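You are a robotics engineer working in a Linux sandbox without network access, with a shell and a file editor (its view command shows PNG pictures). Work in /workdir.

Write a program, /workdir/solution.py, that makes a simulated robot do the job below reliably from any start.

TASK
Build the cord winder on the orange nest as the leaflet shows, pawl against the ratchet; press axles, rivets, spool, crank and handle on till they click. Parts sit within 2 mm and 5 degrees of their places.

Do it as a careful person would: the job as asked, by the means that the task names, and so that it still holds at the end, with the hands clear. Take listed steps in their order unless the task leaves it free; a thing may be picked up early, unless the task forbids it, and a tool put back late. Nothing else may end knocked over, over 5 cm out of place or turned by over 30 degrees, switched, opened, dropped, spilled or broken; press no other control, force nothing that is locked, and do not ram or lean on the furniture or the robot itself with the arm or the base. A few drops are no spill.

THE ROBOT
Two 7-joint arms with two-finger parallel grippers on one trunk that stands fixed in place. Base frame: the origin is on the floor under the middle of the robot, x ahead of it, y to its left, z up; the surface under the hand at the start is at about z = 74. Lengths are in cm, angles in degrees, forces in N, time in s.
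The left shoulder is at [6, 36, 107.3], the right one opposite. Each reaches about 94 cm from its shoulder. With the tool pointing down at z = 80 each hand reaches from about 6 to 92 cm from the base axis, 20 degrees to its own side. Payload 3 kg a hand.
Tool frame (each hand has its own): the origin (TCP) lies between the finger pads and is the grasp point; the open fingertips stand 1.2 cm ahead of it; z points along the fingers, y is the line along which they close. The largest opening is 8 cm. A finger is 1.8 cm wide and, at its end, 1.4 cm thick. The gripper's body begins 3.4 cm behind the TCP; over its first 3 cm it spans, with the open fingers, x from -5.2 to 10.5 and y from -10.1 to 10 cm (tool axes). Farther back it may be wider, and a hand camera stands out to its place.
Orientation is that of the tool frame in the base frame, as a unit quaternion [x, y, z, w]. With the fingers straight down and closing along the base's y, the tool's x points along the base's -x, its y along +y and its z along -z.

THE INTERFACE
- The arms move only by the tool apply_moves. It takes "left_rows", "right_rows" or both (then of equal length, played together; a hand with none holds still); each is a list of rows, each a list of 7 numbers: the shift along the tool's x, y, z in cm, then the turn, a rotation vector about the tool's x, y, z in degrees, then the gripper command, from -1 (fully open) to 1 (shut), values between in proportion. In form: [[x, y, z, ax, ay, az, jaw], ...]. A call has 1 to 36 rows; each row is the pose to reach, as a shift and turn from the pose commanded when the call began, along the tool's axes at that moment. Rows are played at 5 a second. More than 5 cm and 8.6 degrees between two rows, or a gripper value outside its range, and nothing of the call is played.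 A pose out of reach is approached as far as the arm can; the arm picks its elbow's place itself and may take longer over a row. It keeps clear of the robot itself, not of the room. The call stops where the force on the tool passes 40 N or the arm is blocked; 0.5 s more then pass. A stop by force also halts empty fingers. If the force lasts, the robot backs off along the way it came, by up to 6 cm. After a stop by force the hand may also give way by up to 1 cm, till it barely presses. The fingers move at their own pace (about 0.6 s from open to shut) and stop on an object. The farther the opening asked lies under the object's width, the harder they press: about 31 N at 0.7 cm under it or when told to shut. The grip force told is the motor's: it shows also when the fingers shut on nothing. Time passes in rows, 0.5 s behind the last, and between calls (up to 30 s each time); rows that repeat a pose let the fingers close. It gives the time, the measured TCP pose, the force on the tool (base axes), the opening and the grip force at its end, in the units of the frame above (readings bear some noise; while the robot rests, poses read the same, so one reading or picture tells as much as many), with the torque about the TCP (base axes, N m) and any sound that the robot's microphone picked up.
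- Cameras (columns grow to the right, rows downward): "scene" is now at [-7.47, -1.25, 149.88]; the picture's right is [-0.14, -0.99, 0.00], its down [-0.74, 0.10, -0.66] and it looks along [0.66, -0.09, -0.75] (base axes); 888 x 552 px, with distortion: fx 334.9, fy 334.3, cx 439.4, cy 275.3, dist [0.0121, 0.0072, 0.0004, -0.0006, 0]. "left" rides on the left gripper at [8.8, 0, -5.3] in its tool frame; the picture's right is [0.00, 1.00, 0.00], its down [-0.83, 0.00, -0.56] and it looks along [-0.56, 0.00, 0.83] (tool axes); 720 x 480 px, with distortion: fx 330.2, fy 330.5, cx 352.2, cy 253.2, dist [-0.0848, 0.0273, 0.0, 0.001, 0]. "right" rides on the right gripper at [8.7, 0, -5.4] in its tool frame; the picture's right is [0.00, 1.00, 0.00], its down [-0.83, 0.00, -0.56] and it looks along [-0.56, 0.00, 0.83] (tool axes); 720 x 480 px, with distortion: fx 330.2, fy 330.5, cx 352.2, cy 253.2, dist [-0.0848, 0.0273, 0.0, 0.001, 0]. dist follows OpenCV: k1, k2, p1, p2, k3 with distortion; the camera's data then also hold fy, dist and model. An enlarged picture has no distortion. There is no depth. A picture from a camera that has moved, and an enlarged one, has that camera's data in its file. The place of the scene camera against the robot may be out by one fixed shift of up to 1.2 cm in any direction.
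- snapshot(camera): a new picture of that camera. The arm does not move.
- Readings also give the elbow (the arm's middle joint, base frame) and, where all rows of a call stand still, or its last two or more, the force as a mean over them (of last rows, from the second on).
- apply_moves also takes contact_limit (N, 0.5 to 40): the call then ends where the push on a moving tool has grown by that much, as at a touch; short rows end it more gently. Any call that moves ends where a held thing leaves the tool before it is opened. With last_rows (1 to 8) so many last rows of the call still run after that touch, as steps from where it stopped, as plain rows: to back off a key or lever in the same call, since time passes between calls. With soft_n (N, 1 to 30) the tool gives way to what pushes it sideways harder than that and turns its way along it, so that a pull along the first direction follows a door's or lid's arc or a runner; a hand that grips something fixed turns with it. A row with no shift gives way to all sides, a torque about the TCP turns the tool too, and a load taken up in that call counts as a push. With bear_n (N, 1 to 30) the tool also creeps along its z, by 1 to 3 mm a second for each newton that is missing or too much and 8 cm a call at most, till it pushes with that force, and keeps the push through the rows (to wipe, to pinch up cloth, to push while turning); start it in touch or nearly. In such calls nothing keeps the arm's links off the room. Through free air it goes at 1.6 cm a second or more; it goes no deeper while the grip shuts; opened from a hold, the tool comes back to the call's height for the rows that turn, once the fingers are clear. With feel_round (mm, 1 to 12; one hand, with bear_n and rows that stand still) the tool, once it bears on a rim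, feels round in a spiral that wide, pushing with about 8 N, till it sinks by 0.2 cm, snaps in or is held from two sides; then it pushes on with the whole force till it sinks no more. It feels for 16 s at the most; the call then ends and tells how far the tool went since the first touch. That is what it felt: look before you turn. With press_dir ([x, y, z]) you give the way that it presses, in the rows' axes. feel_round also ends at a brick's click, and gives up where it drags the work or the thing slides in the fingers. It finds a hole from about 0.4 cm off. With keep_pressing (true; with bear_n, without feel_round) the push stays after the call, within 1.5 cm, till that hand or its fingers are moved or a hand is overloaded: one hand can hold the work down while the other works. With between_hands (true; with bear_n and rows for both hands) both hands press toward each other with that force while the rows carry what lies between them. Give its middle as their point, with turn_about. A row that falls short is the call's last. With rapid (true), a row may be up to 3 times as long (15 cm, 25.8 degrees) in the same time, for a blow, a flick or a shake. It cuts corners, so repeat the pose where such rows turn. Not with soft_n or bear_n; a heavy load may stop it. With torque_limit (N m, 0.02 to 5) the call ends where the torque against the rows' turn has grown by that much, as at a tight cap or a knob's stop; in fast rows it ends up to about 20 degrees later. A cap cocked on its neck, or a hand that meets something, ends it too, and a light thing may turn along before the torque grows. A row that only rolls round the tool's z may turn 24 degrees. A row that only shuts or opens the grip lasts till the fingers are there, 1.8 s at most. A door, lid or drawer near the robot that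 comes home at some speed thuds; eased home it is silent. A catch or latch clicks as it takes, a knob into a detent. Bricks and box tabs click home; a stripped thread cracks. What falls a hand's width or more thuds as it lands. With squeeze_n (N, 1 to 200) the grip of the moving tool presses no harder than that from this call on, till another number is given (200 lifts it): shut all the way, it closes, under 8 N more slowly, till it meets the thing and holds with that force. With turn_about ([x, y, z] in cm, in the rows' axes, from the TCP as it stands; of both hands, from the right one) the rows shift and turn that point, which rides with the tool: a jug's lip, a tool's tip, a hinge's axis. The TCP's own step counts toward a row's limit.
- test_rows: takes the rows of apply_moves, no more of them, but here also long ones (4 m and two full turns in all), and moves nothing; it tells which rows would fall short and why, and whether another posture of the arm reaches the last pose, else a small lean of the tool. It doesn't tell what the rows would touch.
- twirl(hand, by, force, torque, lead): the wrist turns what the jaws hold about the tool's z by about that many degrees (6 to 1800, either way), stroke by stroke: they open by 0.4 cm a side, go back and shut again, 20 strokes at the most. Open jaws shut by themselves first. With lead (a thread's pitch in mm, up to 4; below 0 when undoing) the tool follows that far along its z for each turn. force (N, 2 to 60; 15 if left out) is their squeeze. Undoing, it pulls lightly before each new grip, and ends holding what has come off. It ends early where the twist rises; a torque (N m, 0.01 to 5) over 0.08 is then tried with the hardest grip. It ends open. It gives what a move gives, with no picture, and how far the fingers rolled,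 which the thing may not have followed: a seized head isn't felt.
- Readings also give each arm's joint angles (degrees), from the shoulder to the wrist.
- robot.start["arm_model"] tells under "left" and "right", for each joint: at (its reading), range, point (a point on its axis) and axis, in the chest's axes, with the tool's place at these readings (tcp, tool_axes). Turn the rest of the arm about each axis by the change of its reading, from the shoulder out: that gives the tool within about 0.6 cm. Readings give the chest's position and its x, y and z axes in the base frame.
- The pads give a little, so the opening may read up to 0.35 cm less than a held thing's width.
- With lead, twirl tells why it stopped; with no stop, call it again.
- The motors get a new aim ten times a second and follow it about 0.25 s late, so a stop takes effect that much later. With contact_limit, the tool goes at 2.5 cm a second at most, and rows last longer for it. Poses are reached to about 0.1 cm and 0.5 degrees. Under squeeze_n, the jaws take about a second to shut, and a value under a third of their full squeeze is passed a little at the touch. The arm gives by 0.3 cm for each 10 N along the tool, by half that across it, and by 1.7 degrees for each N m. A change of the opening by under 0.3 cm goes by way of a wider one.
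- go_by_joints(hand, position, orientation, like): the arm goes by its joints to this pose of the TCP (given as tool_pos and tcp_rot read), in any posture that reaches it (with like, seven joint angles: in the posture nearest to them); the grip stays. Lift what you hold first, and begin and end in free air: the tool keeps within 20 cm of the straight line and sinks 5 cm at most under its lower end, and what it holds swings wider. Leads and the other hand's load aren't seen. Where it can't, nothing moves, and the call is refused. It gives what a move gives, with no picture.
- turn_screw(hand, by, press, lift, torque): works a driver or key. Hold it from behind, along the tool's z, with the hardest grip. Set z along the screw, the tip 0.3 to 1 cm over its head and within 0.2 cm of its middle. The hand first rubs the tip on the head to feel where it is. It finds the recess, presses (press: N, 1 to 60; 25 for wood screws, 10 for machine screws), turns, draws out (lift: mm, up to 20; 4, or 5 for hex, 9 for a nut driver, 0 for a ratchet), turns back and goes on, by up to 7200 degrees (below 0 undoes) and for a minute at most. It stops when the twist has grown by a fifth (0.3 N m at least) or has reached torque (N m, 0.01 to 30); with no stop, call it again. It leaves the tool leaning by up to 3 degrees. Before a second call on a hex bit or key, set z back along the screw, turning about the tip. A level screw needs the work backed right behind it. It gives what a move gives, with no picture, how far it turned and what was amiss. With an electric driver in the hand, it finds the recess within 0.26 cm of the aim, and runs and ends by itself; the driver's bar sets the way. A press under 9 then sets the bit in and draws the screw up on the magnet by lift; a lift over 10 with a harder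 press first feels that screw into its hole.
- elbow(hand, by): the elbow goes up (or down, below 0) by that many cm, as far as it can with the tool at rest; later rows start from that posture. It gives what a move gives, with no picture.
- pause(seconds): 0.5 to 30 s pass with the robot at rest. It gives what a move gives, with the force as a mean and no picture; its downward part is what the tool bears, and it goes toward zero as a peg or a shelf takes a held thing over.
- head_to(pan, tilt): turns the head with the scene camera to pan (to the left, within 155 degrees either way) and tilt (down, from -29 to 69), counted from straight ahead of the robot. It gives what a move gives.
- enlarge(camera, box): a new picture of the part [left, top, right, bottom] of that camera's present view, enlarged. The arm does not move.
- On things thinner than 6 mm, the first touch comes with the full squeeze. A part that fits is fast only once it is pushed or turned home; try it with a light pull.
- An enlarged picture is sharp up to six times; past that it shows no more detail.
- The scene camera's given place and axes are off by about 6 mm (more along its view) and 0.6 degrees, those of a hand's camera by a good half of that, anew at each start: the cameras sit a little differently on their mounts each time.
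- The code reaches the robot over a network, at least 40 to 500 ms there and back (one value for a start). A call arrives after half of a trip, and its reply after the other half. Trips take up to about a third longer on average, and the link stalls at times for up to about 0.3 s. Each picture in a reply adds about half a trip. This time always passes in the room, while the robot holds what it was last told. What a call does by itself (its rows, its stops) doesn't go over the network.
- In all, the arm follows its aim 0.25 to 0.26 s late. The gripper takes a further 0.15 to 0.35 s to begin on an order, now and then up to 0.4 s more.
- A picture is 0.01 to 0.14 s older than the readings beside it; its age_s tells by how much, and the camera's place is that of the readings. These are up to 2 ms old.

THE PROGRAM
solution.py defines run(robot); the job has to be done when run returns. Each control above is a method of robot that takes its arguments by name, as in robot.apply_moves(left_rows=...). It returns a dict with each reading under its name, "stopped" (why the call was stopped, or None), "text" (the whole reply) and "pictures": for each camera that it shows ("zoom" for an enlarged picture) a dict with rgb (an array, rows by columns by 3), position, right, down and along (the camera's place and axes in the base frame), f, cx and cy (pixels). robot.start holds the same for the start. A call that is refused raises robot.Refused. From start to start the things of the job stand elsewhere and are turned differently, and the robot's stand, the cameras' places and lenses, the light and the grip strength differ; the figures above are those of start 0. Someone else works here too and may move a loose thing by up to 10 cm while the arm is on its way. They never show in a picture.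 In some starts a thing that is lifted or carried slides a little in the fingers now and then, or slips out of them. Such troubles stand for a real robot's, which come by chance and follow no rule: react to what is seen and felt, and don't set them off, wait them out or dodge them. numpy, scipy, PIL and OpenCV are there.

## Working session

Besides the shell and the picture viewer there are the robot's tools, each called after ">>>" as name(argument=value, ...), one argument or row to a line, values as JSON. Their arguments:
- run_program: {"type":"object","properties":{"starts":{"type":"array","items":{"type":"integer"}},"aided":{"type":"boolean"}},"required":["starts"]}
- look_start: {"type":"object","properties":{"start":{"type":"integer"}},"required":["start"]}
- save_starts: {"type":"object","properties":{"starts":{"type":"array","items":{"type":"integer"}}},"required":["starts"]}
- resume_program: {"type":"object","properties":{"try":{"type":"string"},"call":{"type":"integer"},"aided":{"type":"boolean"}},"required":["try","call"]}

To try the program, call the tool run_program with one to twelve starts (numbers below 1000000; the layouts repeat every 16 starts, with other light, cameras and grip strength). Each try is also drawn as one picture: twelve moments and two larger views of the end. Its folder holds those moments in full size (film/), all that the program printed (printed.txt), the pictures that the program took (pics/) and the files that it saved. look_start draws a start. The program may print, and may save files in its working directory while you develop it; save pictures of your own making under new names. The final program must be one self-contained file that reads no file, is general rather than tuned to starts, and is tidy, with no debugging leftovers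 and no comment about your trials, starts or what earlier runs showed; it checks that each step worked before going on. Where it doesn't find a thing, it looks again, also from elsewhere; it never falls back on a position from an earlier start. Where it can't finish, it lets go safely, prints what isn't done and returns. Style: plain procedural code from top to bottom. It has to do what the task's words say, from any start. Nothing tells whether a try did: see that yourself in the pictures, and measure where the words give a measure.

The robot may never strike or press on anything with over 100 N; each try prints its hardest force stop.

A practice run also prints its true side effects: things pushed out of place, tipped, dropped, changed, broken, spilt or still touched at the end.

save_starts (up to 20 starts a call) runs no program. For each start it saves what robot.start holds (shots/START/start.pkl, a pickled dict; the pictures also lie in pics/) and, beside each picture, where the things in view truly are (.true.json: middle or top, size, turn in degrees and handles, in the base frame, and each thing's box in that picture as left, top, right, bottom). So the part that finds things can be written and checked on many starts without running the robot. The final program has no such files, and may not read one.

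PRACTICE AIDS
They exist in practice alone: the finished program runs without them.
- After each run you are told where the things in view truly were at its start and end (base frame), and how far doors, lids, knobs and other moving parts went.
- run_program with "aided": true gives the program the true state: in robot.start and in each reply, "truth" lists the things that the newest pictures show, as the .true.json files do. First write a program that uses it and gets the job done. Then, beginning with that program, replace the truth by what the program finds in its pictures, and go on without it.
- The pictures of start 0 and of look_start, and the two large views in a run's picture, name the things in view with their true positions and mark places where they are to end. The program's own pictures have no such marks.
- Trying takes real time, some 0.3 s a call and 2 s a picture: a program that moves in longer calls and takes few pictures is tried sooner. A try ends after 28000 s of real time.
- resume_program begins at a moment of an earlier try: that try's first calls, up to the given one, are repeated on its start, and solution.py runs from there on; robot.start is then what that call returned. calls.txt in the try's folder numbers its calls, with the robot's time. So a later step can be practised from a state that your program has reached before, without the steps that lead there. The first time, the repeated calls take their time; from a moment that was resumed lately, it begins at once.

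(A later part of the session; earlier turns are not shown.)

```bash
cd /workdir && ls && wc -l src/*
```

```text
__pycache__
build.py
cal_test.py
cal_test2.py
cal_test3.py
core.py
dbg.py
dev.py
ev_close.py
ev_hand.py
ev_survey.py
lg.sh
lib0.py
m.py
m_survey.py
mock.py
mont.py
pics
runmock.sh
runs
shots
show_truth.py
solution.py
src
src_bak6
start0
sub.py
t.py
t2.py
   382 src/10_base.py
   138 src/15_shapes.py
   103 src/20_calib.py
   160 src/30_see.py
    90 src/33_room.py
   193 src/35_fit.py
   154 src/37_inspect.py
   102 src/40_survey.py
   275 src/50_grips.py
   244 src/60_handling.py
   308 src/70_assembly.py
  2149 total
```

```bash
cd /workdir && cat src/10_base.py src/15_shapes.py
```

```text
"""Builds the cord winder on the orange nest in the order of the leaflet."""
from functools import cache
from itertools import product

import cv2
import numpy as np
from scipy import ndimage
from scipy.optimize import least_squares, linear_sum_assignment
from scipy.spatial import ConvexHull, cKDTree
from scipy.spatial.transform import Rotation

SIDE = {"left": 1, "right": -1}
OTHER = {"left": "right", "right": "left"}
PLATE = 1.2
TIP = 1.2
SCREWS = np.array([[x, y, 0.1] for x in (-9.2, 9.2) for y in (-4.0, 4.0)])

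W = {}


class Trouble(Exception):
    """A step that did not work."""


# ---------------------------------------------------------------- frames

def unit(v):
    return np.asarray(v, float) / np.linalg.norm(v)


def turn(vector):
    """The 4 x 4 frame of a rotation vector in degrees."""
    T = np.eye(4)
    T[:3, :3] = cv2.Rodrigues(np.radians(np.asarray(vector, float)))[0]
    return T


def shift(*vector):
    T = np.eye(4)
    T[:3, 3] = np.ravel(vector)
    return T


def spin(degrees):
    return turn([0, 0, degrees])


def inverse(T):
    out = np.eye(4)
    out[:3, :3] = T[:3, :3].T
    out[:3, 3] = -T[:3, :3].T @ T[:3, 3]
    return out


def apply(T, points):
    """Points moved by a frame, or by each of a stack of frames."""
    return np.asarray(points, float) @ T[..., :3, :3].swapaxes(-1, -2) + (T[:, None, :3, 3] if T.ndim > 2 else T[:3, 3])


def rotation_of(T):
    return Rotation.from_matrix(T[:3, :3]).as_rotvec(degrees=True)


def angle_between(a, b):
    return np.degrees(np.arccos(np.clip(unit(a) @ unit(b), -1, 1)))


def swing(a, b):
    """The shortest turn that takes direction a to direction b."""
    axis = np.cross(a, b)
    if np.linalg.norm(axis) < 1e-9:
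        axis = np.cross(a, [0.6, 0.8, 0.01])
    return turn(unit(axis) * angle_between(a, b))


def heading(T):
    return np.degrees(np.arctan2(T[1, 0], T[0, 0]))


def wrap(angle, period=360.0):
    return (angle + period / 2) % period - period / 2


def blend(A, B, share):
    """The frame that lies that share of the way from A to B."""
    T = A @ turn(rotation_of(inverse(A) @ B) * share)
    T[:3, 3] = A[:3, 3] + (B[:3, 3] - A[:3, 3]) * share
    return T


UP = np.array([0.0, 0.0, 1.0])
DOWN = turn([0, 180, 0])
LENS = shift(8.67, 0, -5.3) @ turn([0, -34.2, 0]) @ spin(90)


# ---------------------------------------------------------------- moving

def tool_frame(position, yaw=0.0, pitch=0.0):
    """The tool pointing down, pitched away from its camera's side and then turned."""
    return shift(position) @ spin(yaw) @ turn([0, -pitch, 0]) @ DOWN


def tool(hand):
    """The measured pose of a tool."""
    T = shift(W["reply"][hand + "_tool_pos"])
    T[:3, :3] = Rotation.from_quat(W["reply"][hand + "_tcp_rot"]).as_matrix()
    return T


def arm_frames(hand, joints):
    """The tool's pose at some joint angles, and how each joint moves it."""
    model = W["arm"][hand]
    T, lines = shift(W["chest"]), []
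    for angle, at, point, axis in zip(joints, model["at"], model["point"], model["axis"]):
        lines.append((apply(T, point), T[:3, :3] @ axis))
        step = turn(unit(axis) * (angle - at))
        step[:3, 3] = point - step[:3, :3] @ point
        T = T @ step
    end = shift(model["tcp"])
    end[:3, :3] = np.transpose(model["tool_axes"])
    T = T @ end
    points, axes = np.array(lines).transpose(1, 0, 2)
    return T, np.c_[np.radians(np.cross(axes, T[:3, 3] - points)), axes * 0.3].T


def bearings(hand, T):
    """The direction of the wrist from the shoulder and about the wrist's roll, for tool poses."""
    away, R = T[..., :3, 3] - 20.7 * T[..., :3, 2] - W["shoulder"][hand], T @ DOWN
    azimuth = np.degrees(np.arctan2(away[..., 1], away[..., 0]))
    twist = np.degrees(np.arctan2(R[..., 1, 0] - R[..., 0, 1], R[..., 0, 0] + R[..., 1, 1]))
    return azimuth, -45 + wrap(SIDE[hand] * (twist - azimuth) + 45)


def posture(hand, T, margin=8.0):
    """Joint angles with the elbow up that reach a tool pose, or None."""
    azimuth, roll = bearings(hand, T)
    liked = np.array([-SIDE[hand] * azimuth, 20, 0, 105, 0, 55, roll])
    weights = 1 / np.array([1, 0.1, 2, 0.1, 0.6, 0.1, 0.1])
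    joints = liked.copy()
    for count in range(40):
        here, slopes = arm_frames(hand, joints)
        miss = np.r_[T[:3, 3] - here[:3, 3], rotation_of(T @ inverse(here)) * 0.3]
        if count > 5 and np.linalg.norm(miss) < 0.02:
            low, high = np.transpose(W["arm"][hand]["range"])
            joints[6] = -45 + wrap(joints[6] + 45)
            return joints if (joints > low + margin).all() and (joints < high - margin).all() else None
        pull = (liked - joints) * 0.5 * (count < 8)
        solve = (slopes * weights).T @ np.linalg.inv((slopes * weights) @ slopes.T + 1e-4 * np.eye(6))
        step = pull + solve @ (miss - slopes @ pull)
        joints += step * min(1, 25 / np.abs(step).max())
    return None


def reach_left(hand, T):
    """How much reach an arm has left at tool poses, in cm."""
    flange = T[..., :3, 3] - 20.7 * T[..., :3, 2] - W["shoulder"][hand]
    along = (flange * T[..., :3, 2]).sum(-1)
    return 71.9 - np.hypot(along, np.sqrt((flange ** 2).sum(-1) - along ** 2) - 8.8)


def reachable(hand, T, spare=0.6):
    return reach_left(hand, T) > spare and posture(hand, T) is not None


def held(hand):
    return next((part for part in W["parts"] if part.get("hand") == hand), None)


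def width_of(hand):
    return W["reply"][hand + "_grip_width"]


def take_note(reply):
    """Keeps the readings of a reply, counts clicks, and breaks off where a part has left the fingers."""
    W["reply"] = reply
    W["clicks"] += any(sound in reply.get("heard", "") for sound in ("snap", "click"))
    if reply["stopped"]:
        W["aim"] = {hand: tool(hand) for hand in SIDE}
    for hand in SIDE:
        part = held(hand)
        if part and width_of(hand) < 0.15:
            del part["hand"]
            part["pose"] = None
            raise Trouble(f"the {part['kind']} slipped out of the fingers")


def play(hand, poses, jaws=None, **options):
    """Plays tool poses as rows and keeps track of the commanded pose."""
    if jaws is None:
        jaws = [W["opening"][hand]] * len(poses)
    for first in range(0, len(poses), 36):
        rows = []
        for T, opening in zip(poses[first:first + 36], jaws[first:first + 36]):
            step = inverse(W["aim"][hand]) @ T
            rows.append([float(v) for v in (*step[:3, 3], *rotation_of(step), np.clip(1 - opening / 4, -1, 1))])
        reply = W["robot"].apply_moves(**{hand + "_rows": rows}, **options)
        log("play", hand, len(rows), options, reply[hand + "_tool_pos"], "miss", np.round(reply[hand + "_tool_pos"] - T[:3, 3], 2), "F", reply[hand + "_force"], "w", reply[hand + "_grip_width"], reply["stopped"] or "", extra(reply))  #DBG
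        W["aim"][hand], W["opening"][hand] = T, opening
        take_note(reply)
        miss = inverse(T) @ tool(hand)
        if np.linalg.norm(miss[:3, 3]) > 0.9 or np.linalg.norm(rotation_of(miss)) > 1.2 or "bear_n" in options:
            W["aim"][hand] = tool(hand)
        if reply["stopped"]:
            break
    return reply


def line(A, B, step):
    """Poses from A to B in a straight line."""
    count = np.ceil(max(np.linalg.norm(B[:3, 3] - A[:3, 3]) / step, np.linalg.norm(rotation_of(inverse(A) @ B)) / 8, 1))
    return [blend(A, B, share) for share in np.arange(1, count + 1) / count]


def move(hand, *stations, step=4.5, rest=0, **options):
    """Moves a tool through the given poses in straight lines."""
    poses = [W["aim"][hand]]
    for T in stations:
        poses += line(poses[-1], T, step)
    return play(hand, poses[1:] + [poses[-1]] * rest, **options)


def halfway(hand, start, end):
    """The posture halfway along the straight line between two, and whether the way by the joints strays from it."""
    A, B, middle = (arm_frames(hand, joints)[0] for joints in (start, end, (start + end) / 2))
    between = (A[:3, 3] + B[:3, 3]) / 2
    strays = middle[2, 3] < min(A[2, 3], B[2, 3]) - 1 or np.linalg.norm(middle[:3, 3] - between) > 6
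    middle[:3, 3] = between
    return posture(hand, middle, 3), strays


def route(hand, start, end, depth=2):
    """The postures by way of which the tool keeps near the straight line."""
    middle, strays = halfway(hand, start, end)
    if middle is None or not strays or depth == 0:
        return [end]
    return route(hand, start, middle, depth - 1) + route(hand, middle, end, depth - 1)


def joints_of(hand):
    return np.array(W["reply"][hand + "_joint angles"])


def take_posture(hand, joints, T, depth=3):
    """Takes a tool to a pose by the joints, in halves where the robot refuses the whole way."""
    try:
        reply = W["robot"].go_by_joints(hand=hand, position=T[:3, 3].tolist(), like=joints.tolist(),
                                        orientation=Rotation.from_matrix(T[:3, :3]).as_quat().tolist())
    except W["robot"].Refused as refusal:
        log("REFUSED", hand, np.round(joints_of(hand)), np.round(joints), np.round(T[:3, 3], 1), depth, refusal)  #DBG
        middle = halfway(hand, joints_of(hand), joints)[0]
        if middle is None or depth == 0:
            raise Trouble("the arm finds no way to a pose") from refusal
        take_posture(hand, middle, arm_frames(hand, middle)[0], depth - 1)
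        return take_posture(hand, joints, T, depth - 1)
    log("travel", hand, reply[hand + "_tool_pos"], "miss", np.round(reply[hand + "_tool_pos"] - T[:3, 3], 2), np.int32(reply[hand + "_joint angles"]), "w", reply[hand + "_grip_width"], reply["stopped"] or "", extra(reply))  #DBG
    W["aim"][hand] = T
    take_note(reply)
    if reply["stopped"]:
        raise Trouble("the arm was stopped on its way")


def travel(hand, T):
    """Takes a tool through free air by the joints, which also puts the elbow back on top."""
    end = posture(hand, T, 3)
    if end is None:
        raise Trouble("a pose is out of reach")
    for joints in route(hand, joints_of(hand), end)[:-1]:
        take_posture(hand, joints, arm_frames(hand, joints)[0])
    take_posture(hand, end, T)


def wait(seconds=0.5):
    take_note(W["robot"].pause(seconds=seconds))


def park(hand, by=travel):
    """Takes a hand out of the way, to its own side."""
    home = tool_frame([44, 38 * SIDE[hand], W["table"] + 30])
    if np.linalg.norm(W["aim"][hand][:3, 3] - home[:3, 3]) > 2:
        by(hand, home)


# ---------------------------------------------------------------- cameras

def project(view, points):
    local = apply(inverse(view["T"]), points)
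    return local[..., :2] / np.maximum(local[..., 2:], 0.1) * view["f"] + view["centre"]


def rays(view, pixels):
    flat = (np.asarray(pixels, float) - view["centre"]) / view["f"]
    return np.concatenate([flat, np.ones_like(flat[..., :1])], -1) @ view["T"][:3, :3].T


def on_plane(view, pixels, z):
    ray = rays(view, pixels)
    return view["T"][:3, 3] + ray * (z - view["T"][2, 3]) / ray[..., 2:]


def sample(image, pixels, border=cv2.BORDER_REPLICATE):
    """The image at the given pixels, for an array of pixels of any shape."""
    pixels = np.asarray(pixels, np.float32)
    flat = pixels.reshape(-1, 2)
    padded = np.zeros((len(flat) // 1024 + 1) * 1024 * 2, np.float32)
    padded[:flat.size] = flat.ravel()
    out = cv2.remap(image, padded.reshape(-1, 1024, 2), None, cv2.INTER_LINEAR, borderMode=border)
    return out.reshape(-1, *image.shape[2:])[:len(flat)].reshape(*pixels.shape[:-1], *image.shape[2:])


def in_picture(view, pixels, margin=0):
    height, width = view["rgb"].shape[:2]
    return ((pixels >= margin) & (pixels <= np.array([width - 1, height - 1]) - margin)).all(-1)


def correct(view):
    """Puts the calibration of its camera into a picture's pose."""
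    camera = W["camera"][view["camera"]]
    view["T"] = shift(camera["shift"]) @ view["given"] @ camera["error"]
    return view


def shoot(camera, point=None, radius=None):
    """An undistorted picture of the whole view, or of the surroundings of a point."""
    picture = W["camera"][camera]
    height, width = picture["size"]
    box = [0, 0, width, height]
    if point is not None:
        lens = tool(camera) @ W["camera"][camera]["lens"] @ W["camera"][camera]["error"]
        local = apply(inverse(lens), point)
        flat = local[:2] / local[2]
        middle = flat * (1 + picture["bend"] * (flat @ flat)) * picture["f"] + picture["centre"]
        half = np.clip(radius * picture["f"] * np.linalg.norm(local) / local[2] ** 2, height / 12, height / 2)
        half = half * np.array([width / height, 1])
        middle = np.clip(middle, half, [width, height] - half)
        box = [int(round(v)) for v in (*(middle - half), *(middle + half))]
    zoom = W["robot"].enlarge(camera=camera, box=box)["pictures"]["zoom"]
    given = shift(zoom["position"])
    given[:3, :3] = Rotation.from_matrix(np.c_[zoom["right"], zoom["down"], zoom["along"]]).as_matrix()
    view = {"camera": camera, "given": given, "rgb": zoom["rgb"], "f": zoom["f"],
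            "centre": np.array([zoom["cx"], zoom["cy"]])}
    if camera in SIDE:
        view["tcp"] = tool(camera)[:3, 3]
        view["hands"] = [(tool(hand), width_of(hand)) for hand in (camera, OTHER[camera])]
    keep(view)  #DBG
    return correct(view)


def viewpoint(point, distance, yaw, pitch=0.0, off_axis=0.0):
    """The tool pose whose camera sees a point from that distance, so many degrees over the picture's middle."""
    T = tool_frame([0, 0, 0], yaw, pitch)
    seen = distance * np.array([0, -np.sin(np.radians(off_axis)), np.cos(np.radians(off_axis))])
    return shift(point - apply(T @ LENS, seen)) @ T


def look(hand, T, point=None, radius=None):
    """Takes a picture from a tool pose."""
    travel(hand, T)
    wait()
    return shoot(hand, point, radius)


def top_view(view, frame, half, cell):
    """The picture as it falls on the x-y plane of a frame, rows along y and columns along x."""
    xs, ys = (np.arange(-h, h + cell / 2, cell) for h in half)
    points = np.stack([*np.meshgrid(xs, ys), np.zeros((len(ys), len(xs)))], -1)
    pixels = project(view, apply(frame, points))
    return sample(view["rgb"], pixels), in_picture(view, pixels), points


def begin(robot):
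    cv2.setNumThreads(1)
    W.clear()
    W.update(robot=robot, reply=robot.start, table=74.0, parts=[], clicks=0, searches=0)
    W.update(chest=np.array(robot.start["chest position"]), arm=robot.start["arm_model"])
    W["shoulder"] = {hand: W["chest"] + W["arm"][hand]["point"][0] for hand in SIDE}
    W["aim"] = {hand: tool(hand) for hand in SIDE}
    W["opening"] = {hand: 8.0 for hand in SIDE}
    W["camera"] = {name: {"shift": np.zeros(3), "lens": LENS, "error": np.eye(4), "size": picture["rgb"].shape[:2],
                          "f": picture["f"], "centre": [picture["cx"], picture["cy"]], "bend": picture["dist"][0],
                          "white": np.ones(3)}
                   for name, picture in robot.start["pictures"].items()}
    W["robot"] = Counted(robot)  #DBG


# ---------------------------------------------------------------- shapes, as lists of convex pieces

def lathe(*profile, at=(0, 0), sides=32):
    """A convex round piece from (radius, height) pairs."""
    angles = np.arange(sides) * 2 * np.pi / sides
    return np.vstack([np.c_[at[0] + r * np.cos(angles), at[1] + r * np.sin(angles), np.full(sides, z)]
                      for r, z in profile])


def rod(radius, low, high, at=(0, 0), sides=32):
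    return lathe((radius, low), (radius, high), at=at, sides=sides)


def prism(corners, low, high):
    return np.array([[x, y, z] for z in (low, high) for x, y in corners], float)


def block(xs, ys, zs):
    return np.array([[x, y, z] for x in xs for y in ys for z in zs], float)


def teeth(count, phase, tooth):
    return [apply(spin(phase + 360 * k / count), tooth) for k in range(count)]


def cog(pitch_radius, low, high):
    flank = [(-0.2, 0.11), (0, 0.1), (0.13, 0.04)]
    return np.vstack([prism([(pitch_radius + r, side * w) for r, w in flank for side in (-1, 1)], low + 0.1, high - 0.1),
                      prism([(pitch_radius - 0.2, 0), (pitch_radius + 0.11, 0)], low, high)])


def shell(high):
    """The outline of the case and of its cover."""
    return np.vstack([rod(r, 0, high, (side * (8 - r), end * (2.9 - r)), 16)
                      for side, r in ((-1, 1.1), (1, 0.3)) for end in (-1, 1)])


def skin(pieces, spacing):
    """Points spread over the faces of convex pieces."""
    points = []
    for piece in pieces:
        for a, b, c in piece[ConvexHull(piece).simplices]:
            count = int(np.ceil(max(map(np.linalg.norm, (b - a, c - a, c - b))) / spacing * 1.3))
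            i, j = np.tril_indices(count + 1)
            points.append(a + np.outer(i - j, b - a) / count + np.outer(j, c - a) / count)
    points = np.vstack(points)
    return points[np.unique(np.floor(points / spacing * 1.5), axis=0, return_index=True)[1]]


BOSSES = [(-4.4, 0), (-1.23, 0), (1.81, 0), (4.6, -0.8)]
POSTS = [(-7, 1.9), (7, 1.9), (-7, -1.9), (7, -1.9)]
HOLES = [(at, 0.75 - 0.4 * (k % 2)) for k, at in enumerate(BOSSES)] + [(at, 0.27) for at in POSTS]
CRANK_PIN = (0, -2.9)
SHAFT = lathe((0.7, 0.6), (0.7, 3.6), (0.62, 3.7))
SHAPE = {
    "case": [shell(1.0), rod(0.17, 0.2, 1.75, (4.65, 1.15), 8)] + [rod(0.5, 0.2, 3.4, at) for at in POSTS],
    "cover": [shell(2.7)],
    "axle": [lathe((0.21, 0), (0.3, 0.12), (0.3, 3.22), (0.18, 3.4), sides=16), rod(0.55, 0.7, 0.85)],
    "rivet": [lathe((0.14, 0), (0.22, 0.1), (0.22, 1.0), sides=16), lathe((0.64, 1.0), (0.64, 1.75), (0.48, 1.9))],
    "blue": [lathe((2.2, 0), (2.3, 0.1), (2.3, 0.5), (2.2, 0.6)), SHAFT],
    "yellow": [rod(1.7, 0, 0.6), rod(1.13, 0.6, 1.28), SHAFT],
    "green": [rod(0.98, 0.03, 0.7), lathe((1.9, 0.7), (2.0, 0.8), (2.0, 1.2), (1.9, 1.3))],
    "pawl": [rod(0.65, 0, 1.3), np.vstack([rod(0.46, 0.03, 0.56), rod(0.22, 0.03, 0.56, (-0.93, 2.07), 12)]),
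             prism([(-1.43, 1.68), (-1.43, 1.73), (-1.1, 2.0), (-1.0, 1.7)], 0.03, 0.56)],
    "spacer": [rod(0.6, 0, 0.8)],
    "crank": [rod(1.08, 0, 1.6), np.vstack([rod(1.08, 1.1, 1.6), rod(0.68, 1.1, 1.6, CRANK_PIN)]),
              lathe((0.28, 1.6), (0.28, 2.62), (0.18, 2.75), at=CRANK_PIN, sides=16)],
    "spool": [rod(2.2, 0, 0.25), rod(2.07, 0.25, 2.25), rod(2.2, 2.25, 2.5)],
    "handle": [lathe((0.9, 0), (0.9, 2.2), (0.68, 2.5))],
}
TOOTHED = {
    "blue": [rod(2.06, 0, 0.6), SHAFT] + teeth(30, 0, cog(2.25, 0, 0.6)),
    "green": [rod(1.76, 0.7, 1.3), SHAPE["green"][0]] + teeth(26, 0, cog(1.95, 0.7, 1.3)),
    "yellow": [rod(1.45, 0, 0.6), *SHAPE["yellow"][1:]]
    + teeth(16, -2, prism([(1.8, -0.06), (1.79, 0.0), (1.34, 0.55), (1.4, -0.05)], 0, 0.6)),
}
PITCH = {"blue": 360 / 30, "green": 360 / 26, "yellow": 360 / 16}
COUNT = {"case": 1, "spool": 1, "blue": 1, "green": 1, "yellow": 1, "handle": 1, "spacer": 2, "cover": 1,
         "crank": 1, "pawl": 1, "rivet": 4, "axle": 4}
COLOUR = {"blue": "blue", "green": "green", "yellow": "yellow", "spacer": "yellow", "handle": "red", "spool": "spool",
          "case": "plain", "axle": "steel", "rivet": "plain", "pawl": "plain", "crank": "plain", "cover": "clear"}
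MIDDLE = {kind: np.array(point, float) for kind, point in {
    "case": (0, 0, 0.7), "cover": (0, 0, 1.35), "axle": (0, 0, 1.55), "rivet": (0, 0, 1.3), "blue": (0, 0, 0.9),
    "yellow": (0, 0, 1.15), "green": (0, 0, 0.85), "pawl": (-0.22, 0.45, 0.5), "spacer": (0, 0, 0.4),
    "crank": (0, -0.7, 1.05), "spool": (0, 0, 1.25), "handle": (0, 0, 1.2)}.items()}
SIZE = {kind: np.linalg.norm(np.vstack(SHAPE[kind]) - MIDDLE[kind], axis=1).max() for kind in SHAPE}
SKIN = {kind: skin(SHAPE[kind], 0.15 + 0.012 * SIZE[kind]) for kind in SHAPE}
SKIN["case"][(abs(SKIN["case"] - [0, 0, 1]) < [7.5, 2.6, 0.01]).all(1), 2] = 0.2
SKIN["case"] = np.vstack([SKIN["case"], skin([rod(0.62, 0.2, 1.0, at, 16) for at in BOSSES], 0.2)])
HEIGHT = {kind: np.vstack(SHAPE[kind])[:, 2].max() for kind in SHAPE}
BORE = {"spool": 0.7, "handle": 0.3}
ROUND = set(SHAPE) - {"case", "cover", "pawl", "crank"}
SLIM = ("axle", "rivet", "spacer", "handle")

# The bench's fixture, in the frame of the nest.
NEST = block((-10, 10), (-4.8, 4.8), (-PLATE, 0))
TRAYS = [block(xs, (-6, 11), (-PLATE, 0)) for xs in ((-31.5, -13.5), (13.5, 31.5))]
OTHER_KIT = [block((-70, -36), (-7, 13), (-PLATE, 0)), block((-70, -37.6), (-5, 12), (0, 2.6))]
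PINS = [lathe((0.4, 0), (0.4, 0.35), (0.1, 0.85), at=at, sides=12)
        for at in ((-8, 3), (-8, -3), (6, 3.35), (6, -3.35), (8.45, 0))] \
    + [rod(0.26, 0, 0.42, (-28.8 + 4.2 * k, 2.5), 12) for k in range(4)] \
    + [rod(0.26, 0, 0.8, at, 12) for at in ((16.8, 6.6), (18.1, -2), (26.6, -2))] \
    + [rod(0.62, 0, 0.7, at, 12) for at in ((22.5, 7.05), (28.2, 7.8))]
MARKS = [rod(0.33, 0, 0.08, at[:2], 12) for at in SCREWS] \
    + [rod(0.33, 0, 0.08, (side * x, y), 12) for side in (-1, 1) for x in (14.3, 30.7) for y in (-5.2, 10.2)] \
    + [rod(0.36, 0, 0, (-28.8 + 4.2 * k, y), 12) for k in range(4) for y in (-3, 8)]
LEAFLET_LEAN = 27

# The gripper, in the frame of the tool: one finger with its pad at y = 0, and the body.
PAD = np.array([(side * (0.45 + 0.45 * np.cos(a)), TIP - 0.45 + 0.45 * np.sin(a))
                for side in (-1, 1) for a in np.radians([0, 22, 45, 68, 90])] + [(-0.9, -0.9), (0.9, -0.9)])
FINGER = [np.array([(x, y, z) for x, z in PAD for y in (0, 1.42)]), block((-1.05, 1.05), (0.3, 2.1), (-1.7, -0.9)),
          block((-1.05, 1.05), (0.6, 2.7), (-3.4, -1.7))]
BODY = [block((-2.2, 2.2), (-10.1, 10.1), (-6.4, -3.4)), block((-3.3, 3.3), (-10.4, 10.4), (-13, -6.4)),
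        block((-5.2, 0), (-1.7, 1.7), (-8, -3.4)), block((5.5, 10.5), (-2.2, 2.2), (-9, -3.4)),
        block((0, 7), (-1.2, 1.2), (-11, -6)), block((-5.5, 5.5), (-8, 8), (-26, -13))]
FINGER_SKIN = np.vstack([[(x, y, z) for x, z in np.vstack([PAD, [(x, z) for x in (-0.9, 0.9) for z in (-0.35, 0.2)],
                                                           [(-0.15, TIP), (0.15, TIP)]]) for y in np.linspace(0, 1.42, 6)],
                         skin(FINGER[1:], 1.1)])
BODY_SKIN = np.vstack(BODY + [skin(BODY[:-1], 2.2), skin(BODY[-1:], 5)])


def fingers(points, opening):
    return [(points + [0, opening / 2, 0]) * [1, side, 1] for side in (-1, 1)]


def gripper_skin(opening):
    return np.vstack(fingers(FINGER_SKIN, opening) + [BODY_SKIN])


def middle_of(part):
    return apply(part["pose"], MIDDLE[part["kind"]])


def tilt_of(pose):
    return angle_between(pose[:3, 2], UP)
```

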